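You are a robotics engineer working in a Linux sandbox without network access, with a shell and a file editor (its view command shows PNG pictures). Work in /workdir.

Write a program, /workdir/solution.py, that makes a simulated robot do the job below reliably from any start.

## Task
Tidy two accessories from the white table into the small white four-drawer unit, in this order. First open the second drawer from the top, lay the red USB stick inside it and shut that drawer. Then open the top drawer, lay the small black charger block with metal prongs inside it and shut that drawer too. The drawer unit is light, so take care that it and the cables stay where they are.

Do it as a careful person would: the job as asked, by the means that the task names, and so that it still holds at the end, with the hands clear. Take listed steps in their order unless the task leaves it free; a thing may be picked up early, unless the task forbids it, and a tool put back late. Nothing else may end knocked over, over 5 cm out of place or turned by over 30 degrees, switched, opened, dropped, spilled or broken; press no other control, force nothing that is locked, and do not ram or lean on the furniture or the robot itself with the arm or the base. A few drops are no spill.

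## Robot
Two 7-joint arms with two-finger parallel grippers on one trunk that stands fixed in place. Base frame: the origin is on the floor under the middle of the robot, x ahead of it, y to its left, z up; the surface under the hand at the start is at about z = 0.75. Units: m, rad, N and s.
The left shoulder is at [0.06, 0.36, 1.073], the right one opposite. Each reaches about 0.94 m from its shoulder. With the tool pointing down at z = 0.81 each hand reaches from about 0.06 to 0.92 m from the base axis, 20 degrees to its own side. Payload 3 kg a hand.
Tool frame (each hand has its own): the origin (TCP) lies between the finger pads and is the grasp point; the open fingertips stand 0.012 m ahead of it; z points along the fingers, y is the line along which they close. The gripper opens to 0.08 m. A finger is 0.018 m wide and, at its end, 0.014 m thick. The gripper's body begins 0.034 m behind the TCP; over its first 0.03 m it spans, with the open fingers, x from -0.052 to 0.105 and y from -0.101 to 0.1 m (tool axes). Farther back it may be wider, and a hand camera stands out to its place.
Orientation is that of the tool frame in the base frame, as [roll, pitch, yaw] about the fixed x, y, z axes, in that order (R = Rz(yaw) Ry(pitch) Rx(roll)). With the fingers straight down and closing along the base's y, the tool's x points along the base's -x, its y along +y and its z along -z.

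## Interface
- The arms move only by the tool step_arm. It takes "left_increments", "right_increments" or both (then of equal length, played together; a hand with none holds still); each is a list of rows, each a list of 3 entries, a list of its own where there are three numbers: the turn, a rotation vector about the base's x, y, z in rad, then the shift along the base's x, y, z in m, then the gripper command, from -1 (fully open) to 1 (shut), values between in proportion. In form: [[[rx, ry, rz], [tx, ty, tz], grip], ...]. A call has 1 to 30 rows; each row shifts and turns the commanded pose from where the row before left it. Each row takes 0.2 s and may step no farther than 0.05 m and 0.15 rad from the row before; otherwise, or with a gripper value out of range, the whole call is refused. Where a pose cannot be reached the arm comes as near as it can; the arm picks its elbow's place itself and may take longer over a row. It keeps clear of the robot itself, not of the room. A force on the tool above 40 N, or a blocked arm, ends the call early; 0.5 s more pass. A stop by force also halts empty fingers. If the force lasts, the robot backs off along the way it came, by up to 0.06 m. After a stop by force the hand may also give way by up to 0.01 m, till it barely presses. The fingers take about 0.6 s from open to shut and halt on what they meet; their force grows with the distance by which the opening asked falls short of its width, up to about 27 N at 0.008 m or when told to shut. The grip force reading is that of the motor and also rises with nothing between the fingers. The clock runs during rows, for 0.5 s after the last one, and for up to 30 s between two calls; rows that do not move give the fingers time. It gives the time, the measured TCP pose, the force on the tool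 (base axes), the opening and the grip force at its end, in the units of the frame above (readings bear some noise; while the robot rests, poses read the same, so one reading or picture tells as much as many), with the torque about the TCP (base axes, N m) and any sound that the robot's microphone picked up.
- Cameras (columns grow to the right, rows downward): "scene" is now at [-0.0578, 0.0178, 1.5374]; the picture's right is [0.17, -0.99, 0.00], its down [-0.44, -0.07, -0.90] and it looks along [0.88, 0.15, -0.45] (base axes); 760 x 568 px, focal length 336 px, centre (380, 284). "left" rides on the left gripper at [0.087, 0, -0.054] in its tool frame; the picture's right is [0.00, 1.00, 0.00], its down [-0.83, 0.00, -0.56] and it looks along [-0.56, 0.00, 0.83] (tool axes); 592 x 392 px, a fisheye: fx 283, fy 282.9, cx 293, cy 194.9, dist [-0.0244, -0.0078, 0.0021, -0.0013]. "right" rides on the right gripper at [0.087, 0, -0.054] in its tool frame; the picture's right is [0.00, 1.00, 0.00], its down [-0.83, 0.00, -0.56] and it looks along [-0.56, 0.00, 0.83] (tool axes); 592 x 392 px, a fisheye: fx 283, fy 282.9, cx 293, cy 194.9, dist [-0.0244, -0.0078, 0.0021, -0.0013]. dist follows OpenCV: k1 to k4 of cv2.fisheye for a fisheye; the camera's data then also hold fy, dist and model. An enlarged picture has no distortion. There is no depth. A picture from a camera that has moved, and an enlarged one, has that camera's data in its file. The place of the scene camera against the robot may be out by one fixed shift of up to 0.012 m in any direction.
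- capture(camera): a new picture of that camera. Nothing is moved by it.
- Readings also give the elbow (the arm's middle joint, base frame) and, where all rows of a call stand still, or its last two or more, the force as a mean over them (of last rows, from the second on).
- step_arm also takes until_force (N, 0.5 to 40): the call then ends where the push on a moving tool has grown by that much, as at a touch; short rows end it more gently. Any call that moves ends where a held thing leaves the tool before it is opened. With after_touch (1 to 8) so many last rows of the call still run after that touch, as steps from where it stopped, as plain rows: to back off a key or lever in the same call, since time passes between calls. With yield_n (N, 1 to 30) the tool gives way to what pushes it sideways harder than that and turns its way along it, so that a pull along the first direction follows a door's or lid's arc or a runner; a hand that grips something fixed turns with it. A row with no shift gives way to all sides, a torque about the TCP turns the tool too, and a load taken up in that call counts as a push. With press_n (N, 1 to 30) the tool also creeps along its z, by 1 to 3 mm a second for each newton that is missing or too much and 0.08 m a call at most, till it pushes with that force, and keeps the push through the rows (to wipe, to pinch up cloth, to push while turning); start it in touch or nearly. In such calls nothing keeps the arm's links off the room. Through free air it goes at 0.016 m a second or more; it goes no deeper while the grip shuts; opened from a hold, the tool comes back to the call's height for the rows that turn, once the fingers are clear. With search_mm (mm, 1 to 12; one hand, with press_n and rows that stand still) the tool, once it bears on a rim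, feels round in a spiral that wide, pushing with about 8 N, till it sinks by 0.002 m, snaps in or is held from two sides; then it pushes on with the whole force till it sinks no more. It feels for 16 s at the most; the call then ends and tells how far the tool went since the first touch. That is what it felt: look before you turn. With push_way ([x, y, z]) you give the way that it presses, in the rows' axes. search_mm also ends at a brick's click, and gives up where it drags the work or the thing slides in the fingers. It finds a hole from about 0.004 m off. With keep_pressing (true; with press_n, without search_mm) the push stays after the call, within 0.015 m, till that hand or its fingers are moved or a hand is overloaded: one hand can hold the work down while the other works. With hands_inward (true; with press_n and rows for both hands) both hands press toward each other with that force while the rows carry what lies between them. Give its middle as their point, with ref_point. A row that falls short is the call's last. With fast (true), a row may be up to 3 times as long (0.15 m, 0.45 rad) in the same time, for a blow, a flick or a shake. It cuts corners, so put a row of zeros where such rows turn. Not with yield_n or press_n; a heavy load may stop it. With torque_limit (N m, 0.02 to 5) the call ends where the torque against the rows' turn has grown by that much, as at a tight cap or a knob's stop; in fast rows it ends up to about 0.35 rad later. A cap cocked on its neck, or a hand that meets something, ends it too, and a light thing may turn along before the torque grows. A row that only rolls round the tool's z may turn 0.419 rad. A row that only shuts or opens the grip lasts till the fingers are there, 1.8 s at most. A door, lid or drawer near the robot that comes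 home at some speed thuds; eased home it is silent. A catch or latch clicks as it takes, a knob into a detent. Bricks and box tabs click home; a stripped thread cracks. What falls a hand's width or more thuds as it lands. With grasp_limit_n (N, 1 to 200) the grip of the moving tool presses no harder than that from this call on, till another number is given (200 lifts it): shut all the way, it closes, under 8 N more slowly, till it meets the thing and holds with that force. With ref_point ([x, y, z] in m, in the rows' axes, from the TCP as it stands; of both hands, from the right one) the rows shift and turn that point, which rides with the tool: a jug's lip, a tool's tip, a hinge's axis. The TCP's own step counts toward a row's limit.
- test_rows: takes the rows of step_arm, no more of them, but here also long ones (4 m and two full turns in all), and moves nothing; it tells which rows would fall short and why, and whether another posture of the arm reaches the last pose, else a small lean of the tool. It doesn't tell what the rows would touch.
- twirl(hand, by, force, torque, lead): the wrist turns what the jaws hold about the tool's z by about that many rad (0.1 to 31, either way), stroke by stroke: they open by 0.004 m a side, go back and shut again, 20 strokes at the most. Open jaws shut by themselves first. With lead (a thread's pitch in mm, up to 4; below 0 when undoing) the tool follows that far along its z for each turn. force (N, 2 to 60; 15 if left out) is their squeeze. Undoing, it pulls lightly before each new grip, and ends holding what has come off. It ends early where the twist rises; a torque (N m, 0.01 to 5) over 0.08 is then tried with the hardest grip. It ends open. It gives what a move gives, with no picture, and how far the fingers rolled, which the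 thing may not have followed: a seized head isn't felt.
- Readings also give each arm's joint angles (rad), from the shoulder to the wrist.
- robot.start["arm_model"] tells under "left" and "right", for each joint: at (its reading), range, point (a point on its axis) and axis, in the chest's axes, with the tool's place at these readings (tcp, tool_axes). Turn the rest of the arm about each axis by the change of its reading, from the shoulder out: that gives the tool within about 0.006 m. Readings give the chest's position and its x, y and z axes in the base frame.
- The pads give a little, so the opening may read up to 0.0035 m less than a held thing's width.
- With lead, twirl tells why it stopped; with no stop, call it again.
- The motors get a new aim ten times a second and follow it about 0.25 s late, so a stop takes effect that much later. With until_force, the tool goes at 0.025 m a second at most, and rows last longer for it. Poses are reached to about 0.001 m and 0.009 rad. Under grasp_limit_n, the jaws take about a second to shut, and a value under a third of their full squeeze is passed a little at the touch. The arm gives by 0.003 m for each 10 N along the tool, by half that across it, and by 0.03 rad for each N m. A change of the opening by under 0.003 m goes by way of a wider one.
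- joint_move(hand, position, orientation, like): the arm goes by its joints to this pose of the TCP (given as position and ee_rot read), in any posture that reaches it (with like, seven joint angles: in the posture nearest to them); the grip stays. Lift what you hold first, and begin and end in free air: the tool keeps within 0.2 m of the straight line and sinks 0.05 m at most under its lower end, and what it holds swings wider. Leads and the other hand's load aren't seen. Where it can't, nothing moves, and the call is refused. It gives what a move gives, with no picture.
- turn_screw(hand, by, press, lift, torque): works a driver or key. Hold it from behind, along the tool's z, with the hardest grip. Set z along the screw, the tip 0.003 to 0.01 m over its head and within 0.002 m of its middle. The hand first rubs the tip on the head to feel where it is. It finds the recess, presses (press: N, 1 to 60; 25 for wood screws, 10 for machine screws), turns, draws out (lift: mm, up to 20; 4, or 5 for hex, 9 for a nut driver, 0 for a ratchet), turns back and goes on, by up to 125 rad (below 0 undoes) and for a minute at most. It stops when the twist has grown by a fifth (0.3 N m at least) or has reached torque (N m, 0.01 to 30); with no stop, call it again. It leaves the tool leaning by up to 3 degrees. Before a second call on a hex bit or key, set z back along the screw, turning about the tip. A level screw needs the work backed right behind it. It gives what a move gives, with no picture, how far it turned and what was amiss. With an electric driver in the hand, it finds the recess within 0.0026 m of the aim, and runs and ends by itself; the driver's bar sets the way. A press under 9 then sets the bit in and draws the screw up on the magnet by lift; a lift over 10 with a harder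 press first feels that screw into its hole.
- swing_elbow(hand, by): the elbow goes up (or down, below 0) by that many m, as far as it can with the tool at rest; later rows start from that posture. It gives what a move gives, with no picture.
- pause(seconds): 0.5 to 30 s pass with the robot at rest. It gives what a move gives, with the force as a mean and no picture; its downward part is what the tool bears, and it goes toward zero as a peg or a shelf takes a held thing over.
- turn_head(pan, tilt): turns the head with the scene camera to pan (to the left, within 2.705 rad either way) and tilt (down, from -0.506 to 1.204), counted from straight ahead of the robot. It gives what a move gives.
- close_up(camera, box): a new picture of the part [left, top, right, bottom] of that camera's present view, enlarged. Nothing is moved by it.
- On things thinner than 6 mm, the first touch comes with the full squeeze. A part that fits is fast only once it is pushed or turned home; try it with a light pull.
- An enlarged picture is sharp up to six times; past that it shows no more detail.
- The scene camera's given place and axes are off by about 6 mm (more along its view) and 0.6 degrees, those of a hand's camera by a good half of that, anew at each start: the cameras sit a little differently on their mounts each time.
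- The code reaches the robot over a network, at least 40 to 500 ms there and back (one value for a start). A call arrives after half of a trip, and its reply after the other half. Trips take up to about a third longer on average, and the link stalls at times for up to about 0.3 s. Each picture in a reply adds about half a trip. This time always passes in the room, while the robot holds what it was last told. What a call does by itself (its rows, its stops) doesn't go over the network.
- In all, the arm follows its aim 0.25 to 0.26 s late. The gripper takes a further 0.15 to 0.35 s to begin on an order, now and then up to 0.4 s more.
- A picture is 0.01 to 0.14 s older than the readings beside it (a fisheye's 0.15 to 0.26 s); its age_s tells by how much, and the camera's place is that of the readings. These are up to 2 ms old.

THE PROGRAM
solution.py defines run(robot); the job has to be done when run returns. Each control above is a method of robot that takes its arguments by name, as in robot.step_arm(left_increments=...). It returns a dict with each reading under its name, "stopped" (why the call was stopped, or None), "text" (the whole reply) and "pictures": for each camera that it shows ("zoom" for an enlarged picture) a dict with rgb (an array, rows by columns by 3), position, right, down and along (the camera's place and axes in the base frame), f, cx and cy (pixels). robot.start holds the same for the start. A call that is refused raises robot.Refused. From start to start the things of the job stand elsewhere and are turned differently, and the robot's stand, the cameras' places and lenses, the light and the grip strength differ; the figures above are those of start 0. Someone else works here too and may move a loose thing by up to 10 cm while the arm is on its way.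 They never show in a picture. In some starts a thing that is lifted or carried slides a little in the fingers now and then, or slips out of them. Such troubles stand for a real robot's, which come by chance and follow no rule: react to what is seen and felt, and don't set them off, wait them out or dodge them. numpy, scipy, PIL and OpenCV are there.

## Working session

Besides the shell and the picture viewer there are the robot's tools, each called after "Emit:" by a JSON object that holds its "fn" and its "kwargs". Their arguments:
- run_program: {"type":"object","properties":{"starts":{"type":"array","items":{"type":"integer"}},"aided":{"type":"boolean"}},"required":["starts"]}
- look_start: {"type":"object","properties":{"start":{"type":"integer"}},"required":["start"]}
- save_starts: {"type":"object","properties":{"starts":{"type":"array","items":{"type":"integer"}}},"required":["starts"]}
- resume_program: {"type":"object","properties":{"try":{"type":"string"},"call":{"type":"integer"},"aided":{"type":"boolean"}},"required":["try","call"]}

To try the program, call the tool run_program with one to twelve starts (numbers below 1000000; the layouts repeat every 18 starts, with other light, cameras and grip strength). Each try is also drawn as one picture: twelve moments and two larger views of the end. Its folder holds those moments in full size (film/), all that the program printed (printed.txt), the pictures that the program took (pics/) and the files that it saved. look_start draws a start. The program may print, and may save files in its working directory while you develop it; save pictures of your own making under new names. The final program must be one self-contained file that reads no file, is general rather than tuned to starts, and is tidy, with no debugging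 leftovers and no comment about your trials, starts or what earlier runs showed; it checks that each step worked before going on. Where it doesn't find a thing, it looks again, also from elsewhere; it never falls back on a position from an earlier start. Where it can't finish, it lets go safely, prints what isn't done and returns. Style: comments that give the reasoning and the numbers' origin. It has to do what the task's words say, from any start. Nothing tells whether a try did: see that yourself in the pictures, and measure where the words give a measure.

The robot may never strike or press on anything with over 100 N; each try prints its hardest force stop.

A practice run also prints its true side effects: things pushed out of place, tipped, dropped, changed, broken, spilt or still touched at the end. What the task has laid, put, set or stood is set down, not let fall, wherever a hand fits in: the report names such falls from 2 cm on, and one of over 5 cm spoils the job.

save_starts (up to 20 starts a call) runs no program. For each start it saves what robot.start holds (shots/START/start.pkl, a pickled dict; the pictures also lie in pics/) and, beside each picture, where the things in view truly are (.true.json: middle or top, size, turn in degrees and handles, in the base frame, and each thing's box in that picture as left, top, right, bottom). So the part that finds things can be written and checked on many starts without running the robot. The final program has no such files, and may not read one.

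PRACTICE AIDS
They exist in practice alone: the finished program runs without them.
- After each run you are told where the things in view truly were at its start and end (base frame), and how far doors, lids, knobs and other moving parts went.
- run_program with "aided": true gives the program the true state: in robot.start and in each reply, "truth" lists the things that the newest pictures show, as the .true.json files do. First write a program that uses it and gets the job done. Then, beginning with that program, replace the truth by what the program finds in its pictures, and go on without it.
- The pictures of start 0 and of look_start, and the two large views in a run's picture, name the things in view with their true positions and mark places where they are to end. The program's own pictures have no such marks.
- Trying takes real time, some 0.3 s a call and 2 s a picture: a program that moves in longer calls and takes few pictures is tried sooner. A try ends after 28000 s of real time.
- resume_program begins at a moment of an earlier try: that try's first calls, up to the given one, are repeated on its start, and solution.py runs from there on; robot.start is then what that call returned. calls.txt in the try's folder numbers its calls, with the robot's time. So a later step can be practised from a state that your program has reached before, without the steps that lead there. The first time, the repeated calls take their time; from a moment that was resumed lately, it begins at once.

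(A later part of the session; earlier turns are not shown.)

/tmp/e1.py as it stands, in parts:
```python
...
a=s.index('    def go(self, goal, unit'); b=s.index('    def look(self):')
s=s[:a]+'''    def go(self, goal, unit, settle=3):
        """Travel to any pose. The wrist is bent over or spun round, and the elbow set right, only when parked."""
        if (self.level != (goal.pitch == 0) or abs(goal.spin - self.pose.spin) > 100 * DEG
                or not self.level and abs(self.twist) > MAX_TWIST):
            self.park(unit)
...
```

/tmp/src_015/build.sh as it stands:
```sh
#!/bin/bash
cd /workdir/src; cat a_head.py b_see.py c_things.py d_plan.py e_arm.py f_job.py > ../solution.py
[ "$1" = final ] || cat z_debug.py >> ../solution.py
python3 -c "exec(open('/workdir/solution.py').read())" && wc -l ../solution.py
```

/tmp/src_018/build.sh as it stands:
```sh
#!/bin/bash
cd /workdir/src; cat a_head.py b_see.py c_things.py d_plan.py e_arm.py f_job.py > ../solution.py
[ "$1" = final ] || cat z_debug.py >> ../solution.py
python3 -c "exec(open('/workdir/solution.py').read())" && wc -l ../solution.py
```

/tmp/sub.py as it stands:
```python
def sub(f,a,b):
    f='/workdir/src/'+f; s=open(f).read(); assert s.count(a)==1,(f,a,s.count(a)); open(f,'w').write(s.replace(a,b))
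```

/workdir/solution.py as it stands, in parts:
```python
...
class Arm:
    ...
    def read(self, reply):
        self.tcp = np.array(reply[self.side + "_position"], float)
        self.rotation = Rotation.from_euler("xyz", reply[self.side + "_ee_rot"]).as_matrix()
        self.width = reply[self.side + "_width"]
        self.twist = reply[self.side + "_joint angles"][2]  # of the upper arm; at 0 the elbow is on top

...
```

```bash
cd /workdir; cat src/e_arm.py src/f_job.py
```

```text
# ----------------------------------------------------------------------------- one arm

# Joint angles that pick the arm's posture. For a level hand the wrist must be bent the other
# way round; in the usual posture the elbow would swing in and the wrist come down on the cables.
USUAL_POSTURE = [0.0, 0.26, 0.0, 1.62, 0.0, 1.26, 0.0]
LEVEL_POSTURE = [0.47, 0.4, 0.06, 2.1, -2.51, 0.99, 1.2]
MAX_TWIST = 0.6  # of the upper arm; up to here the elbow stays within 0.12 of the arm's upright plane
TOUCH_FORCE = 3.0  # N; five times the noise of the force reading
NO_LOAD = np.empty((0, 3))


class Arm:
    def __init__(self, robot, side):
        self.robot, self.side = robot, side
        self.sign = 1 if side == "left" else -1
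        self.plan = Planner(self.sign)
        self.read(robot.start)
        self.pose = Pose(self.tcp, 0.0, 90 * DEG)
        # In free air, straight ahead of the shoulder and above the head's lines of sight to the table.
        # Nearer in, the upper arm would stand upright, and there straight moves twist the elbow outward.
        self.parking = Pose(np.array([0.7, self.plan.shoulder[1], 1.11]), 0.0, 90 * DEG)
        self.opening = FULL_OPENING  # as commanded
        self.level = False
        self.load = NO_LOAD  # what it holds, as points in the tool frame
        self.gripped_at = None
        self.mount = Mount(robot.start["pictures"][side], self.tcp, self.rotation)

    def read(self, reply):
        self.tcp = np.array(reply[self.side + "_position"], float)
        self.rotation = Rotation.from_euler("xyz", reply[self.side + "_ee_rot"]).as_matrix()
        self.width = reply[self.side + "_width"]
        self.twist = reply[self.side + "_joint angles"][2]  # of the upper arm; at 0 the elbow is on top

    def play(self, rows, settle=0, **options):
        """Send (turn, shift) rows and some still ones. Gives why the arm stopped early, if it did."""
        grip = float(1 - 2 * self.opening / FULL_OPENING)
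        rows = [[np.asarray(v, float).tolist() for v in row] + [grip] for row in [*rows, *[np.zeros((2, 3))] * settle]]
        for first in range(0, len(rows), 30):
            reply = self.robot.step_arm(**{self.side + "_increments": rows[first:first + 30]}, **options)
            self.read(reply)
            self.pose = replace(self.pose, tcp=self.tcp)
            if reply["stopped"]:
                return reply["stopped"]
        return None

    def rows(self, path, step):
        """Rows along waypoints. They start from the measured pose, which takes out the arm's sag."""
        rows, pose, rotation = [], self.pose, self.rotation
        for goal in path:
            error = Rotation.from_matrix(rotation @ pose.rotation.T)
            count = max(pose.steps_to(goal, step, 0.1), math.ceil(error.magnitude() / 0.04))
            for share in np.arange(1, count + 1) / count:
                after = (error ** (1 - share)).as_matrix() @ pose.toward(goal, share).rotation
                rows.append((Rotation.from_matrix(after @ rotation.T).as_rotvec(), (goal.tcp - pose.tcp) / count))
                rotation = after
            pose = goal
        return rows

    def move(self, *path, step=0.03, settle=0, **options):
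        """Follow waypoints in straight lines. Gives why the arm stopped early, if it did."""
        rows = self.rows(path, step)
        self.pose = path[-1]
        return self.play(rows, settle, **options)

    def must_move(self, *path, **options):
        stopped = self.move(*path, **options)
        if stopped or np.linalg.norm(self.tcp - path[-1].tcp) > 0.015:
            raise Trouble(f"the {self.side} hand did not get to where it was sent ({stopped or 'out of reach'})")

    def shift(self, by, step, **options):
        """A straight move that keeps whatever push the hand has."""
        count = math.ceil(np.linalg.norm(by) / step)
        return self.play([(np.zeros(3), by / count)] * count, **options)

    def feel_down(self, z):
        """Sink slowly to a height. True if the hand met something on the way."""
        return bool(self.move(self.pose.at_height(z), step=MM, settle=1, until_force=TOUCH_FORCE))

    def jaws(self, opening, force=None):
        """Set the opening, and wait: the fingers begin up to 0.75 s late and take up to a second."""
        self.opening = opening
        self.play([], settle=6, **({} if force is None else {"grasp_limit_n": force}))

    def swing(self, pose, posture):
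        reply = self.robot.joint_move(hand=self.side, position=pose.tcp.tolist(), like=posture,
                                      orientation=Rotation.from_matrix(pose.rotation).as_euler("xyz").tolist())
        self.read(reply)
        self.pose, self.level = replace(pose, tcp=self.tcp), posture is LEVEL_POSTURE
        if reply["stopped"]:
            raise Trouble(f"the {self.side} arm was stopped while changing posture")

    def route(self, goal, unit):
        points = np.vstack([hand(self.width if len(self.load) else self.opening), self.load])
        return self.plan.route(self.pose, goal, points, unit)

    def go(self, goal, unit, settle=3):
        """Travel to any pose. The wrist is bent over or spun round, and the elbow set right, only when parked."""
        if (self.level != (goal.pitch == 0) or abs(goal.spin - self.pose.spin) > 100 * DEG
                or not self.level and abs(self.twist) > MAX_TWIST):
            self.park(unit)
            if goal.pitch == 0:
                self.swing(self.level_standby(unit), LEVEL_POSTURE)
            elif goal.spin:
                self.must_move(replace(self.parking, spin=goal.spin))
        self.must_move(*self.route(goal, unit), settle=settle)

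    def level_standby(self, unit):
        """Before the unit and above it. Well inward of the shoulder, joint 5 stays clear of its end."""
        return Pose(np.array([min(unit.pose[0] - 0.22, 0.66), 0.1 * self.sign, 1.08]), 0.0, 0.0, 90 * DEG * self.sign)

    def park(self, unit):
        if self.level:
            self.must_move(*self.route(self.level_standby(unit), unit))
        elif self.pose.steps_to(self.parking, 0.02, 0.1) > 1:
            self.must_move(*self.route(replace(self.parking, spin=self.pose.spin), unit), self.parking)
        if self.level or abs(self.twist) > MAX_TWIST / 2:
            self.swing(self.parking, USUAL_POSTURE)

    def look(self):
        """A picture from the hand camera. The first few with open jaws also tell where the camera sits."""
        picture = self.robot.capture(camera=self.side)["pictures"][self.side]
        if len(self.mount.pictures) < 4 and self.width > FULL_OPENING - MM:
            self.mount.refine(picture["rgb"])
        return self.mount.view(picture, self.tcp, self.rotation)


# ----------------------------------------------------------------------------- the job

# What is searched: all within reach, but on the left only as far as the shoulder. A pole stands beyond.
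TABLE_LOW, TABLE_HIGH = np.array([0.35, -0.7]), np.array([1.15, 0.38])
SHUT_WITHIN = 2.5 * MM
HANDLE_WIDTHS = (6 * MM, 13 * MM)  # the handle is 10 mm thick, and the pads give a little
HANDLE_OPENING = 0.028  # clears the handle by 9 mm on either side, and the next one too
PAD_END = 10.3 * MM  # the rubber ends this far ahead of the TCP; it is what pushes
GRIP_FORCE = 20  # N; ample for things of a few grams, and harmless to their plastic


class Job:
    def __init__(self, robot):
        self.robot = robot
        self.arms = [Arm(robot, "left"), Arm(robot, "right")]
        self.unit = None
        self.last_seen = {}  # thing -> place
        self.doubted = np.full(3, np.inf)  # where a last look before touching did not bear out the first

    # ------------------------------------------------------------------ looking

    def take(self, place):
        """The arm whose shoulder is nearer to a place; the other one gets out of its way."""
        arm, other = self.arms if place[1] > 0 else self.arms[::-1]
        other.park(self.unit)
        return arm

    def head_views(self):
        """Enlarged head-camera pictures of the table strip by strip, then with the head turned."""
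        for pan in (0.0, -0.4, 0.4):
            self.robot.turn_head(pan=pan, tilt=0.6)
            whole = View(self.robot.capture(camera="scene")["pictures"]["scene"])
            for y in (0.15, -0.35) if pan == 0 else (pan,):
                box = whole.box(lattice((0.55, 1.1), (y - 0.33, y + 0.33), (TABLE_Z, TABLE_Z + 0.15)))
                yield View(self.robot.close_up(camera="scene", box=box)["pictures"]["zoom"])

    def find_unit(self):
        for arm in self.arms:
            arm.mount.refine(self.robot.start["pictures"][arm.side]["rgb"])
            arm.swing(arm.parking, USUAL_POSTURE)
        for view in self.head_views():
            self.unit, contrast = find_unit(view, (0.55, -0.45), (1.05, 0.45), {})
            if contrast > UNIT_CONTRAST and self.measure_unit():
                return
        raise Trouble("the drawer unit was not found")

    def measure_unit(self):
        """Look down on the unit's front with a hand camera: good to 3 mm, where the head is to 30."""
        arm = self.take(self.unit.pose)
        for back in (0.1, 0.15):
            place = self.unit.point(-back - max(self.unit.slides.values(), default=0), 0.04 * arm.sign, 0.275)
            arm.go(Pose(place, self.unit.pose[3] - 10 * DEG * arm.sign, 65 * DEG), self.unit)
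            near = self.unit.pose[:2]
            unit, contrast = find_unit(arm.look(), near - 0.12, near + 0.12, self.unit.slides)
            if contrast > UNIT_CONTRAST:
                self.unit = unit
                return True
        return False

    def see(self, arm, thing, place):
        """Find the thing near a place with the hand camera, from where the hand is."""
        span = 0.2  # it may have been moved by 0.1, or have bounced
        for sighting in find_things(arm.look(), thing, place[:2] - span, place[:2] + span):
            known = np.linalg.norm(sighting.place - self.last_seen.get(thing, np.inf)) < 0.015
            if (known or sighting.contrast > CLEAR_CONTRAST) and self.unit.distance(sighting.place) > 0:
                self.last_seen[thing] = sighting.place
                return sighting
        return None

    def likely_places(self, thing):
        """Where it was last; what the head camera takes for it; then the table part by part."""
        if thing in self.last_seen:
            yield self.last_seen[thing]
        for arm in self.arms:
            arm.park(self.unit)
        found = []
        for view in self.head_views():
            found += find_things(view, thing, TABLE_LOW, TABLE_HIGH)
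            found.sort(key=lambda sighting: sighting.contrast)
            if found and found[-1].contrast > CLEAR_CONTRAST:
                yield found.pop().place
                for arm in self.arms:
                    arm.park(self.unit)
        yield from (sighting.place for sighting in found[:-4:-1])
        for x, y in lattice((0.05, -0.15), (-0.45, -0.2, 0.16)):
            yield self.unit.point(x, y, 0)

    def look_round(self, thing, place):
        """Look at a place from one side after another. Gives the arm and the sighting, if there is one."""
        place = np.r_[place[:2], TABLE_Z]
        arm = self.take(place)
        arm.opening = FULL_OPENING
        for lookout in arm.plan.lookouts(place, self.unit):
            arm.go(lookout, self.unit)
            sighting = self.see(arm, thing, place)
            if sighting:
                return arm, sighting
        return arm, None

    def locate(self, thing):
        """Gives the arm for the thing, and its sighting with that arm's camera (None if there is none)."""
        for place in self.likely_places(thing):
            arm, sighting = self.look_round(thing, place)
            if sighting and np.linalg.norm(sighting.place - place) > 0.05:  # far to the side, so measured less well
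                arm, sighting = self.look_round(thing, sighting.place)
            if sighting:
                break
        return arm, sighting

    # ------------------------------------------------------------------ drawers

    def at_handle(self, arm, drawer, x):
        """The level pose with the jaws closing upright, x beyond the drawer's handle."""
        place = self.unit.point(x - self.unit.slides.get(drawer, 0), 0, HANDLE_Z - drawer * DRAWER_PITCH)
        return Pose(place, self.unit.pose[3], 0.0, 90 * DEG * arm.sign)

    def inspect(self, arm, drawer):
        """Measure the unit and how far the drawer stands out, from before its handle. Gives the latter."""
        far_out = self.unit.slides.get(drawer, 0) > 0.1
        near = 0.05 if far_out else 0.09
        for attempt, back in enumerate((near, near + 0.02, near)):
            if attempt == 2 and not self.measure_unit():  # it is not where it was: search for it from above
                break
            arm.opening = FULL_OPENING
            arm.go(self.at_handle(arm, drawer, -back), self.unit)
            unit, contrast = fit_drawer(arm.look(), self.unit, drawer)
            slide = unit.slides[drawer]
            if far_out:
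                # The camera tells this only to some 12 mm; within that, the hand that pulled knows better.
                pulled = -unit.local(self.unit.point(-self.unit.slides[drawer], 0, 0))[0]
                slide = pulled if abs(slide - pulled) < 0.015 else slide
            if contrast > UNIT_CONTRAST:
                self.unit = replace(unit, slides={drawer: slide} if slide > SHUT_WITHIN else {})
                return slide
        raise Trouble("the drawer unit can no longer be made out")

    def open_drawer(self, drawer):
        """Pull it out, unless it is seen to be open. The oval handle holds only from above and below."""
        arm = self.take(self.unit.pose)
        for _ in range(4):
            slide = self.inspect(arm, drawer)
            if slide > WIDE_OPEN:
                return
            arm.jaws(HANDLE_OPENING)
            arm.must_move(self.at_handle(arm, drawer, -0.035), settle=1)
            # The fingertips stop 5 mm short of the drawer's lip, with 8 mm of the handle between them.
            arm.must_move(self.at_handle(arm, drawer, -0.012), step=6 * MM, settle=2)
            arm.jaws(0, force=6)  # a hard pinch would lever the light unit about
            outward = -along(self.unit.pose[3])
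            if HANDLE_WIDTHS[0] < arm.width < HANDLE_WIDTHS[1]:
                # It starts gently, so that the unit is not jerked along.
                gripped, start = arm.tcp, min(0.015, (PULL - slide) / 2)
                arm.play([(np.zeros(3), outward * start / 4)] * 4
                         + [(np.zeros(3), outward * (PULL - slide - start) / 12)] * 12, settle=1)
                self.unit = replace(self.unit, slides={drawer: slide + (arm.tcp - gripped) @ outward})
            arm.jaws(HANDLE_OPENING, force=GRIP_FORCE)
            arm.shift(0.025 * outward, 0.01)
        raise Trouble("the drawer did not come open")

    def shut_drawer(self, drawer):
        """Ease it home with the shut fingertips on the handle, unless it is seen to be shut."""
        arm = self.take(self.unit.pose)
        touching = HANDLE_TIP_X - PAD_END
        for attempt in range(1, 5):
            slide = self.inspect(arm, drawer)
            if slide <= SHUT_WITHIN:
                return
            inward = along(self.unit.pose[3])
            # A little past home takes up the error of measurement, and moves the unit by no more.
            home = self.at_handle(arm, drawer, touching + slide + attempt * 1.5 * MM)
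            arm.jaws(0)  # before they get there, or they would catch the handle
            arm.must_move(self.at_handle(arm, drawer, touching - 0.012), settle=2)
            if slide > 0.02:
                arm.shift(0.016 * inward, 4 * MM)
                arm.must_move(home.moved(-0.012 * inward), step=0.01, settle=1)
            arm.must_move(home.moved(-8 * MM * inward), step=2 * MM, settle=1)
            arm.must_move(home, step=0.4 * MM, settle=2)  # 2 mm a second, so that it comes home without a knock
            self.unit = replace(self.unit, slides={})
            arm.shift(-0.025 * inward, 0.01)
        raise Trouble("the drawer did not go home")

    # ------------------------------------------------------------------ loose things

    def confirm(self, arm, sighting):
        """Look again just before touching. Gives the new sighting if the thing still lies there."""
        again = self.see(arm, sighting.thing, sighting.place)
        if again and np.linalg.norm(again.place - sighting.place) < 0.012:
            turned = wrap(2 * (again.pose[3] - sighting.pose[3])) / 2
            if abs(turned) < 12 * DEG and again.shape == sighting.shape:
                return replace(again, pose=np.r_[again.place, sighting.pose[3] + turned])
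        # If it was doubted here before and then found in the same place again, the hand only hides it.
        doubted, self.doubted = self.doubted, sighting.place
        return sighting if np.linalg.norm(doubted - sighting.place) < 3 * MM else None

    def slide(self, arm, sighting, start, end):
        """Draw the thing along under one fingertip, whose rubber holds better than the table."""
        arm.go(arm.plan.hover(start), self.unit)
        again = self.confirm(arm, sighting)
        if again is None:
            return
        error = again.place - sighting.place
        start, end = start.moved(error), end.moved(error)
        arm.must_move(start.moved(UP * 0.015), start.moved(UP * 6 * MM), step=0.012, settle=2)
        # A touch higher or lower than the thing's top is one on something else.
        if arm.feel_down(start.tcp[2] - 5 * MM) and abs(arm.tcp[2] - start.tcp[2]) < 4.5 * MM:
            end = end.moved(arm.tcp - start.tcp)
            arm.play([], settle=2, press_n=4, push_way=[0, 0, -1])
            arm.move(end, step=max(5 * MM, np.linalg.norm(end.tcp - start.tcp) / 28), press_n=4, push_way=[0, 0, -1])
            self.last_seen[sighting.thing] = np.r_[arm.pose.carries(arm.plan.pusher)[:2], TABLE_Z]
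        arm.must_move(arm.pose.moved(UP * 0.03), step=0.01)

    def holds(self, arm, sighting):
        """Whether the jaws have the thing. If it has slipped out, it is next looked for below them."""
        if -5 * MM < arm.width - sighting.shape[1] < 4 * MM:  # the pads give by up to 3.5 mm
            return True
        arm.load = NO_LOAD
        self.last_seen[sighting.thing] = np.r_[arm.tcp[:2], TABLE_Z]
        return False

    def carry(self, arm, sighting, path, step):
        """Move with the thing, feeling after each stretch whether it is still in the jaws."""
        for pose in path:
            stopped = arm.move(pose, step=step, settle=2 if pose is path[-1] else 0)
            if not self.holds(arm, sighting):
                return False
            if stopped:
                raise Trouble(f"the {arm.side} hand was stopped while carrying ({stopped})")
        return True

    def pick(self, arm, sighting, pose, opening):
        """Grip the thing and lift it off the table. True if it is in the hand."""
        thing, height = sighting.thing, sighting.shape[2]
        arm.go(pose.moved(UP * (height + 0.035)), self.unit)
        again = self.confirm(arm, sighting)
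        if again is None:
            return False
        pose = pose.moved(again.place - sighting.place)
        arm.jaws(opening)
        arm.must_move(pose.moved(UP * (height - thing.tip_z + 8 * MM)), step=0.01, settle=2)
        # For a flat thing the fingers go on until they touch the table, and then rise just off it.
        if arm.feel_down(pose.tcp[2] - (6 * MM if thing.tip_z < 3 * MM else 0)):
            arm.shift(UP * 1.5 * MM, 2 * MM)
        lifted = arm.pose.moved(UP * 0.03)
        if arm.tcp[2] < pose.tcp[2] + 5.5 * MM:  # else a finger has come down on something
            arm.jaws(0, force=GRIP_FORCE)
            if self.holds(arm, sighting):
                squared = replace(again, pose=np.r_[again.place, pose.heading])  # as the jaws have turned it
                arm.load, arm.gripped_at = (squared.points() - arm.tcp) @ arm.rotation, arm.pose
                return self.carry(arm, sighting, [lifted], step=8 * MM)
            arm.jaws(opening)
        arm.must_move(lifted, step=8 * MM)
        return False

    def lay(self, arm, sighting, drawer):
        """Carry what the hand holds into the open drawer. True if it was let go of on the floor there."""
        release = sighting.shape[1] + 0.012
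        pose = arm.plan.lay(arm.load, release, self.unit, drawer)
        if pose is None:
            raise Trouble("the hand does not reach into the drawer")
        above = pose.moved(UP * DRAWER_CLEARING)
        if not self.carry(arm, sighting, arm.route(above, self.unit), step=0.02):
            return False
        laid = self.carry(arm, sighting, [pose.moved(UP * 0.05)], step=0.01)
        if laid:
            arm.feel_down(pose.tcp[2])  # from over the rim on, in case the thing has shifted in the jaws
            laid = self.holds(arm, sighting) and arm.tcp[2] < pose.tcp[2] + 0.012
        if len(arm.load) and not laid:
            arm.must_move(above, step=0.01)
            raise Trouble(f"the {sighting.thing.name} caught on something on its way into the drawer")
        arm.jaws(release)
        arm.load = NO_LOAD
        arm.must_move(above, step=0.01)
        return laid

    def lies_in(self, arm, thing, drawer):
        """Look into the open drawer for the thing; if need be also from higher up and from the sides."""
        middle = self.unit.point(-self.unit.slides[drawer] / 2, 0, FLOOR_Z - drawer * DRAWER_PITCH)
        arm.opening = FULL_OPENING
        for height, swing in ((0.11, 0), (0.15, -30), (0.15, 30)):
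            heading = arm.plan.bearing(middle) + swing * DEG
            pose = Pose(middle + UP * height - 0.03 * along(heading), heading, 72 * DEG)
            while not arm.plan.reaches(pose):
                pose = pose.moved(-0.01 * along(arm.plan.bearing(middle)))
            arm.go(pose, self.unit)
            if share_in_drawer(arm.look(), thing, self.unit, drawer) > 0.35:
                return True
        return False

    def put_in(self, thing, drawer):
        """Each round looks at where the thing is now and does the next step that this calls for."""
        seen_open, laid, misses = False, False, 0
        for _ in range(14):
            arm, sighting = self.locate(thing)
            if sighting is None:
                if not self.unit.slides:
                    raise Trouble(f"the {thing.name} was not found")
                # Let go of in the drawer and nowhere on the table, it can only lie behind a drawer wall.
                if laid or self.lies_in(self.take(self.unit.pose), thing, drawer):
                    return
                self.shut_drawer(drawer)  # it may lie under the drawer
                continue
            opened = self.unit.opened(drawer)
            # After three misses something must be in the fingers' way, so the thing is slid elsewhere.
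            grip = arm.plan.grip(sighting, opened) if misses < 3 else None
            if grip is None:
                seen_open, misses = False, 0  # sliding takes the arm low, where it might brush the drawer
                way = arm.plan.slide(sighting, self.unit, opened)
                if way:
                    self.slide(arm, sighting, *way)
                elif self.unit.slides:
                    self.shut_drawer(drawer)
                else:
                    raise Trouble(f"the {thing.name} lies where no finger gets at it")
            elif not (seen_open and self.unit.slides):
                self.open_drawer(drawer)
                seen_open = True
            elif self.pick(arm, sighting, *grip[1:]):
                laid = self.lay(arm, sighting, drawer)
                if self.lies_in(arm, thing, drawer):
                    return
            else:
                misses += 1
        raise Trouble(f"the {thing.name} could not be picked up and laid in")

    # ------------------------------------------------------------------ the whole

    def let_go(self, arm):
        """Set down what the hand holds where it came from, and take the hand away."""
        if len(arm.load):
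            arm.go(arm.gripped_at.moved(UP * 0.03), self.unit)
            arm.feel_down(arm.gripped_at.tcp[2] - 3 * MM)
            arm.load = NO_LOAD
        if arm.opening == 0:
            arm.jaws(arm.width + 0.012)
        if arm.level:
            arm.shift(-0.025 * along(arm.pose.heading), 0.01)  # off the handle, if it is still there
        arm.park(self.unit)

    def clear_hands(self):
        for arm in self.arms if self.unit else ():
            try:
                self.let_go(arm)
            except (Trouble, self.robot.Refused) as trouble:
                print(f"The {arm.side} hand stays where it is: {trouble}.")

    def attempt(self, name, step):
        """Every step begins by looking, so after a mishap it can simply be begun again."""
        for _ in range(3):
            try:
                step()
                return True
            except (Trouble, self.robot.Refused) as trouble:
                print(f"Trying to {name}: {trouble}.")
                self.clear_hands()
        return False


def run(robot):
    job = Job(robot)
    steps = [("find the drawer unit", job.find_unit),
             ("lay the USB stick in the second drawer", lambda: job.put_in(STICK, SECOND)),
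             ("shut the second drawer", lambda: job.shut_drawer(SECOND)),
             ("lay the charger in the top drawer", lambda: job.put_in(CHARGER, TOP)),
             ("shut the top drawer", lambda: job.shut_drawer(TOP)),
             ("see that the second drawer has stayed shut", lambda: job.shut_drawer(SECOND))]
    while steps and job.attempt(*steps[0]):
        steps.pop(0)
    job.clear_hands()
    if steps:
        print(f"Not done: {'; '.join(name for name, _ in steps)}.")
    else:
        print("The USB stick is in the second drawer, the charger in the top one, and both are shut.")
```

```bash
cd /workdir; ls runs/022_start108; sed -n 1,400p runs/022_start108/debug.txt | cut -c1-260 | grep -n -v "^\[" | tail -80
```

```text
calls.txt
debug.txt
film
film.png
pics
printed.txt
solution.py
134:      TRUE plug [0.784, 0.074, 0.792] -102.0 0
135:   [155] l [785.6  82.2 796.9] w35.5 F[-0.4, 0.5, -0.8] [] t399.0  
136:   pick = True
137:> lay (left,S[786.6  81.9] 78deg w36 c0.42,0)
138:   lay = P[812 -51 947][-9 70  0]
139:      TRUE plug [0.807, 0.013, 0.762] 151.0 0
140:   [156] l [787.7  83.6 964.5] w0.2 F[-0.1, 0.8, 0.7] [] t403.1  heard: thud|stopped in row 10 (left hand): the held thing left the tool; the commanded pose is now the measured one
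141:   lay = False
142:> lies_in (left,charger,0)
143:   share_in_drawer = 0.013
144:   share_in_drawer = 0.066
145:   share_in_drawer = 0.000
146:   lies_in = False
147:> locate (charger)
148:   see = S[814.6   9.7] 154deg w36 c0.40
149:   see = S[814.5   9.4] 154deg w36 c0.37
150:   locate = (left,S[814.5   9.4] 154deg w36 c0.37)
151:> slide (left,S[814.5   9.4] 154deg w36 c0.37,P[802  54 791][ -6  39 184],P[703 113 791][ -6  55 184])
152:   see = None
153:> locate (charger)
154:   see = S[814.1   9.7] 152deg w36 c0.35
155:   locate = (left,S[814.1   9.7] 152deg w36 c0.35)
156:> slide (left,S[814.1   9.7] 152deg w36 c0.35,P[802  54 791][ -6  39 184],P[736 138 791][ -6  55 184])
157:   see = S[816.3   8.3] 150deg w36 c0.21
158:   [182] l [803.2  53.2 791.3] w80.3 F[-0.1, 0.1, -0.4] ['until_force'] t481.0  stopped in row 10 (left hand): the force on the tool changed by as much as was asked; the commanded pose now lies on the row's line, as far along as the tool go
159:      TRUE plug [0.806, 0.011, 0.762] 151.0 0
160:   [183] l [803.5  52.7 791.1] w80.2 F[-0.3, 1.6, 3.6] ['press_n'] t482.0  
161:      TRUE plug [0.735, 0.096, 0.762] 151.0 0
162:   [184] l [737.3 137.  790.9] w80.2 F[0.2, 0.6, 4.6] ['press_n'] t487.0  
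163:> locate (charger)
164:   find_things (S[742.6  91.8] 154deg w36 c0.73,S[770.3 170.5] 89deg w36 c0.26)
165:   see = S[742.6  91.8] 154deg w36 c0.73
166:   locate = (left,S[742.6  91.8] 154deg w36 c0.73)
167:> open_drawer (0)
168:   fit_drawer = (U[875.5 -56.3 751. ] -0.4 {0: 139.0},1.2411507)
169:> locate (charger)
170:   find_things (S[742.5  92.1] 152deg w36 c0.71,S[779.2 170.1] 86deg w36 c0.37)
171:   see = S[742.5  92.1] 152deg w36 c0.71
172:   locate = (left,S[742.5  92.1] 152deg w36 c0.71)
173:> pick (left,S[742.5  92.1] 152deg w36 c0.71,P[742  92 768][-28  85   0],0.056)
174:   see = S[743.3  91.7] 152deg w36 c0.65
175:   [202] l [744.3  91.6 766.8] w56.1 F[-0.5, 0.7, -0.6] ['until_force'] t540.3  
176:   [203] l [744.3  92.1 766.7] w35.5 F[-0.1, -0.2, 0.2] ['grasp_limit_n'] t543.1  
177:      TRUE plug [0.734, 0.096, 0.792] 152.0 0
178:   [204] l [744.1  90.5 797. ] w35.5 F[0.2, 0.2, -0.7] [] t544.9  
179:   pick = True
180:> lay (left,S[742.5  92.1] 152deg w36 c0.71,0)
181:   lay = P[812 -51 947][-9 70  0]
182:      TRUE plug [0.733, 0.095, 0.989] 152.0 1
183:   [205] l [742.8  90.4 993.5] w35.5 F[-0.5, -0.1, 0.4] [] t548.9  
184:      TRUE plug [0.803, -0.047, 1.009] 171.0 15
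185:   [206] l [ 811.8  -48.3 1016.4] w35.5 F[0.1, -1.0, -0.4] [] t551.2  
186:      TRUE plug [0.803, -0.05, 1.009] 171.0 15
187:   [207] l [ 812.1  -51.4 1016.3] w35.5 F[-0.2, 0.4, -0.7] [] t552.4  
188:      TRUE plug [0.804, -0.05, 0.99] 171.0 15
189:   [208] l [813.  -51.6 997.1] w35.5 F[-0.4, 0.4, 0.2] [] t553.8  
190:      TRUE plug [0.803, -0.051, 0.958] 171.0 15
191:   [209] l [812.3 -52.5 965.8] w35.5 F[0.5, -0.4, 0.1] ['until_force'] t560.4  
192:      TRUE plug [0.804, -0.051, 0.938] 171.0 15
193:   [210] l [812.8 -52.2 945.5] w35.5 F[-0.6, 0.4, -0.5] ['until_force'] t565.5  
194:      TRUE plug [0.807, -0.054, 0.929] 170.0 0
195:   lay = True
196:> lies_in (left,charger,0)
197:   share_in_drawer = 1.257
198:   lies_in = True
199:> shut_drawer (0)
200:   fit_drawer = (U[875.6 -56.3 751. ] -0.5 {0: 139.0},1.160251)
201:      TRUE top 0.1338
202:      TRUE plug [0.812, -0.054, 0.929] 170.0 0
203:      TRUE top 0.0087
204:      TRUE plug [0.935, -0.055, 0.929] 170.0 0
205:      TRUE top 0.0067
206:      TRUE plug [0.937, -0.055, 0.929] 170.0 0
207:      TRUE top -0.0
208:      TRUE plug [0.944, -0.054, 0.929] 170.0 0
209:   fit_drawer = (U[876.5 -56.6 750.8] 0.1 {0: -0.5},1.4249564)
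210:> shut_drawer (1)
211:   fit_drawer = (U[876.4 -56.8 751. ] 0.1 {1: -1.0},1.3109025)
212:Q l1:0.0/-0.0 r2:0.0/-0.0 r6:0.3/0.1 r8:0.0/-0.0 r12:0.1/0.0 r14:-0.0/-0.0 r15:-0.2/0.3 r16:-0.3/0.3 r17:0.1/0.0 r19:0.1/0.0 r20:0.1/0.1 r21:0.1/0.1 r22:-0.1/0.1 r23:-0.1/0.1 r24:-0.3/0.3 r25:-0.1/0.1 r26:-0.0/0.1 r28:-0.1/0.1 r29:0.5/0.1 r30:0.5/0.0 r32:0.5/0
213:calls 232 low 0.849 elbow y 0.39 real 928
```

```bash
cd /workdir; grep -E "^\[(9[5-9]|1[0-5][0-9])\]" runs/022_start108/debug.txt | cut -c1-220; cat src/z_debug.py
```

```text
# ======== development shim (not part of the final program)
import time as _time
np.set_printoptions(precision=3, suppress=True, linewidth=220)
_LOG = []
def _say(*a):
    _LOG.append(' '.join(str(x) for x in a))
def _fmt(v):
    if isinstance(v, Pose): return f"P{np.round(v.tcp*1000).astype(int)}{np.round(v.angles/DEG).astype(int)}"
    if isinstance(v, Sighting): return f"S{np.round(v.pose[:2]*1000,1)} {v.pose[3]/DEG:.0f}deg w{v.shape[1]*1000:.0f} c{v.contrast:.2f}"
    if isinstance(v, Unit): return f"U{np.round(v.pose[:3]*1000,1)} {v.pose[3]/DEG:.1f} { {k: round(s*1000,1) for k,s in v.slides.items()} }"
    if isinstance(v, (tuple, list)): return '(' + ','.join(_fmt(x) for x in v) + ')'
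    if isinstance(v, Arm): return v.side
    if isinstance(v, Thing): return v.name.split()[-1]
    if isinstance(v, float): return f"{v:.3f}"
    if isinstance(v, View): return ''
    return str(v)[:60]
def _wrap(owner, name, args=False):
    f = owner[name] if isinstance(owner, dict) else getattr(owner, name)
    def g(*a, **k):
        if args: _say('>', name, _fmt(a[1:]))
        r = f(*a, **k)
        if not args or r is not None: _say('  ', name, '=', _fmt(r))
        return r
    if isinstance(owner, dict): owner[name] = g
    else: setattr(owner, name, g)
for _n in ('open_drawer', 'shut_drawer', 'slide', 'pick', 'lay', 'lies_in', 'locate'): _wrap(Job, _n, True)
for _n in ('see',): _wrap(Job, _n)
for _n in ('lay',): _wrap(Planner, _n)
for _n in ('find_unit', 'fit_drawer', 'share_in_drawer'): _wrap(globals(), _n)
_ft = find_things
def find_things(view, thing, low, high):
    r = _ft(view, thing, low, high)
    if view.tool is None or r and np.ptp([s.place for s in r], axis=0).max() > 0.01: _say('   find_things', _fmt(r))
    return r
class _Spy:
    def __init__(s, r): s.r = r; s.start = r.start; s.Refused = r.Refused; s.n = 0; s.low = 9; s.ey = -9; s.q3 = []; s.truth = {}
    def __getattr__(s, name):
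        def call(**k):
            s.n += 1
            try: o = getattr(s.r, name)(**k)
            except s.Refused as e:
                _say(f'   [{s.n}] REFUSED', name, str(e)[:300]); raise
            for t in o.get('truth', []):
                if t['name'] in ('usb stick', 'plug charger', 'mini drawer unit', 'second mini drawer', 'top mini drawer'):
                    v = (t['now'],) if 'now' in t else (t['centre'], t.get('yaw'), t.get('tilt'))
                    x = np.array([t['now']] if 'now' in t else [*t['centre'], (t.get('yaw') or 0) / 1000, (t.get('tilt') or 0) / 1000])
                    if np.abs(s.truth.get(t['name'], 9) - x).max() > 0.0012: s.truth[t['name']] = x; _say('      TRUE', t['name'].split()[0], *v)
            if name in ('step_arm', 'joint_move'):
                h = k.get('hand') or ('left' if 'left_increments' in k else 'right')
                extra = [l[:160] for l in o['text'].split('\n') if l.strip() and not l.startswith(('left_', 'right_', 'clock', 'chest', 'head pan', 'left joints allow', 'right joints allow', 'stops so far'))]
                opts = {a: b for a, b in k.items() if a in ('until_force', 'press_n', 'grasp_limit_n')}
                m = s.start['arm_model'][h]; R = np.eye(3); t = np.zeros(3); P = []; A = []
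                for p, a, d in zip(m['point'], m['axis'], np.array(o[h + '_joint angles']) - m['at']):
                    p = np.array(p); a = np.array(a); P.append(R @ p + t); A.append(R @ a)
                    r = Rotation.from_rotvec(a * d).as_matrix(); t = t + R @ (p - r @ p); R = R @ r
                low = 1.073 + P[5][2] - 0.085 * abs(A[5][2]) - 0.045; s.low = min(s.low, low)
                q = o[h + '_joint angles']; s.q3.append(f"{h[0]}{s.n}:{q[0]:.1f}/{q[2]:.1f}")
                if h == 'left':
                    s.ey = max(s.ey, P[3][1], P[5][1])
                want = (1 - k[h + '_increments'][-1][2]) * 0.04 if name == 'step_arm' else o[h + '_width']
                if extra or opts or low < 0.77 or o['stopped'] or abs(want - o[h + '_width']) > 0.002:
                    _say(f"   [{s.n}] {h[0]} {np.round(np.array(o[h+'_position'])*1000,1)} w{o[h+'_width']*1000:.1f} F{o[h+'_ft_force']} {list(opts)} t{o['clock']}", f'LOW {low:.3f}' if low < 0.77 else '', '|'.join(extra))
            return o
        return call
_run = run
def run(robot):
    spy = _Spy(robot); t0 = _time.time()
    try: _run(spy)
    except Exception:
        import traceback; _say(traceback.format_exc()); print(traceback.format_exc()[-600:])
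    _say('Q', *spy.q3)
    _say('calls', spy.n, 'low', round(spy.low, 3), 'elbow y', round(spy.ey, 2), 'real', round(_time.time() - t0))
    open('debug.txt', 'w').write('\n'.join(_LOG) + '\n')
```

```bash
cd /workdir; sed -n 68,140p runs/022_start108/debug.txt | cut -c1-230
```

```text
   fit_drawer = (U[878.1 -56.1 751.2] -0.1 {1: -0.5},1.343391)
> locate (charger)
   find_things (S[787.9  80. ] 89deg w36 c0.75,S[776.  266.2] 115deg w24 c0.35,S[599.6 170.9] 66deg w24 c0.25)
   see = S[800.2  78.8] 90deg w36 c0.71
   locate = (left,S[800.2  78.8] 90deg w36 c0.71)
> open_drawer (0)
   fit_drawer = (U[878.1 -55.8 750.8] -0.1 {0: -0.5},1.3646115)
   [90] r [865.9 -54.4 944.4] w9.8 F[0.1, -0.1, 0.1] ['grasp_limit_n'] t220.9  
      TRUE usb [0.941, -0.071, 0.87] -158.0 0
      TRUE top 0.1398
      TRUE mini [0.997, -0.057, 0.865] -90.0 0
   [91] r [724.1 -53.9 946.1] w9.7 F[0.3, 0.1, -2.4] [] t224.9  
   [92] r [724.1 -54.2 946. ] w27.5 F[-0.8, 0.4, 0.4] ['grasp_limit_n'] t226.9  
   fit_drawer = (U[876.4 -56.4 750.7] 0.4 {0: 141.0},1.2042639)
> locate (charger)
   see = S[800.2  79.5] 90deg w36 c0.76
   locate = (left,S[800.2  79.5] 90deg w36 c0.76)
> pick (left,S[800.2  79.5] 90deg w36 c0.76,P[800  79 768][-90  85   0],0.056)
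   see = S[799.9  79.3] 90deg w36 c0.61
   [104] l [800.4  79.5 768. ] w56.2 F[0.4, 0.4, -0.2] ['until_force'] t257.6  
   [105] l [800.4  79.6 768. ] w35.7 F[0.7, 0.2, 0.3] ['grasp_limit_n'] t260.2  
      TRUE plug [0.802, 0.065, 0.762] -90.0 0
   [106] l [800.1  79.4 797.9] w0.2 F[-0.6, -0.5, 0.1] [] t262.5  stopped in row 6 (left hand): the held thing left the tool; the commanded pose is now the measured one
   pick = False
> locate (charger)
   see = S[801.9  74.6] 90deg w36 c0.74
   locate = (left,S[801.9  74.6] 90deg w36 c0.74)
> pick (left,S[801.9  74.6] 90deg w36 c0.74,P[802  75 768][-89  80   0],0.056)
   see = S[801.9  74.2] 90deg w36 c0.70
   [113] l [801.6  73.7 768.7] w55.9 F[0.0, -0.4, -0.8] ['until_force'] t281.5  
   [114] l [801.6  73.7 768.8] w35.5 F[-0.1, 0.2, 0.2] ['grasp_limit_n'] t284.1  
      TRUE plug [0.8, 0.064, 0.762] -99.0 0
   [115] l [801.4  74.2 797.4] w0.1 F[-0.2, 0.3, -1.1] [] t286.4  stopped in row 6 (left hand): the held thing left the tool; the commanded pose is now the measured one
   pick = False
> locate (charger)
   see = S[801.6  72.9] 80deg w36 c0.50
   locate = (left,S[801.6  72.9] 80deg w36 c0.50)
> pick (left,S[801.6  72.9] 80deg w36 c0.50,P[802  73 768][-100   80    0],0.056)
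   see = S[801.6  73.7] 80deg w36 c0.72
   [122] l [801.3  73.6 768.1] w55.7 F[-0.6, 0.0, -0.9] ['until_force'] t305.4  
   [123] l [801.3  73.6 768.2] w35.7 F[0.0, 0.5, 0.7] ['grasp_limit_n'] t308.0  
      TRUE plug [0.799, 0.061, 0.762] -102.0 0
   [124] l [801.   74.4 799.1] w0.0 F[0.6, -0.2, 0.9] [] t310.1  stopped in row 6 (left hand): the held thing left the tool; the commanded pose is now the measured one
   pick = False
> locate (charger)
   see = S[800.8  70.1] 78deg w36 c0.54
   locate = (left,S[800.8  70.1] 78deg w36 c0.54)
> slide (left,S[800.8  70.1] 78deg w36 c0.54,P[822 112 791][-21  60 184],P[807 125 791][-21  60 184])
   see = S[800.8  69.6] 78deg w36 c0.28
   [133] l [821.6 110.7 790.9] w79.9 F[-0.1, 0.6, 1.0] ['until_force'] t337.4  stopped in row 10 (left hand): the force on the tool changed by as much as was asked; the commanded pose now lies on the row's line, as far along as th
   [134] l [822.  110.2 790.6] w79.9 F[-0.1, 0.3, 4.1] ['press_n'] t338.4  
      TRUE plug [0.785, 0.073, 0.762] -102.0 0
   [135] l [806.8 123.2 790.7] w80.0 F[0.2, -0.7, 4.2] ['press_n'] t340.0  
> locate (charger)
   see = S[786.4  82.5] 79deg w36 c0.55
   locate = (left,S[786.4  82.5] 79deg w36 c0.55)
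> open_drawer (0)
   fit_drawer = (U[875.6 -56.2 751. ] -0.0 {0: 139.5},1.2043993)
> locate (charger)
   see = S[786.6  81.9] 78deg w36 c0.42
   locate = (left,S[786.6  81.9] 78deg w36 c0.42)
> pick (left,S[786.6  81.9] 78deg w36 c0.42,P[787  82 768][-103   85    0],0.056)
   find_things (S[786.4  82.8] 79deg w36 c0.59,S[726.8 169.1] 1deg w24 c0.37)
   see = S[786.4  82.8] 79deg w36 c0.59
   [153] l [786.1  82.5 766.9] w56.0 F[0.5, 0.1, -0.7] ['until_force'] t394.5  
   [154] l [786.1  82.6 767. ] w35.5 F[0.0, -0.1, 0.5] ['grasp_limit_n'] t397.2  
      TRUE plug [0.784, 0.074, 0.792] -102.0 0
   [155] l [785.6  82.2 796.9] w35.5 F[-0.4, 0.5, -0.8] [] t399.0  
   pick = True
> lay (left,S[786.6  81.9] 78deg w36 c0.42,0)
   lay = P[812 -51 947][-9 70  0]
      TRUE plug [0.807, 0.013, 0.762] 151.0 0
   [156] l [787.7  83.6 964.5] w0.2 F[-0.1, 0.8, 0.7] [] t403.1  heard: thud|stopped in row 10 (left hand): the held thing left the tool; the commanded pose is now the measured one
```

```bash
cd /workdir; cp -r src /tmp/src_022; python3 - <<'E'
exec(open('/tmp/sub.py').read())
sub('f_job.py', "# 2 mm a second, so that it comes home without a knock", "# 2 mm a second, so that it comes home gently")
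E
src/build.sh final; python3 -m pyflakes solution.py 2>&1 | head; awk 'length>120{print FILENAME": "FNR": "length}' solution.py; python3 - <<'E'
import ast,re,collections
src=open('/workdir/solution.py').read()
t=ast.parse(src)
names=collections.Counter(re.findall(r'[A-Za-z_][A-Za-z_0-9]*', re.sub(r'#.*','',src)))
defs=set()
for n in ast.walk(t):
    if isinstance(n,(ast.FunctionDef,ast.ClassDef)): defs.add(n.name)
    if isinstance(n,ast.Name) and isinstance(n.ctx,ast.Store): defs.add(n.id)
    if isinstance(n,ast.Attribute) and isinstance(n.ctx,ast.Store): defs.add(n.attr)
    if isinstance(n,ast.arg): defs.add(n.arg)
    if isinstance(n,ast.alias): defs.add(n.asname or n.name)
print([d for d in defs if names[d]<2])
# unused locals / args
for f in ast.walk(t):
    if isinstance(f,ast.FunctionDef):
        st={n.id for n in ast.walk(f) if isinstance(n,ast.Name) and isinstance(n.ctx,ast.Store)}|{a.arg for a in f.args.args}
        ld={n.id for n in ast.walk(f) if isinstance(n,ast.Name) and isinstance(n.ctx,ast.Load)}
        u=st-ld-{'_','self'}
        if u: print(f.name,u)
E
grep -n -i -E "trial|start [0-9]|earlier|debug|truth|open\(|runs?\b" solution.py
```

```text
1274 ../solution.py
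python3.13: No module named pyflakes
['run']
1260:def run(robot):
```

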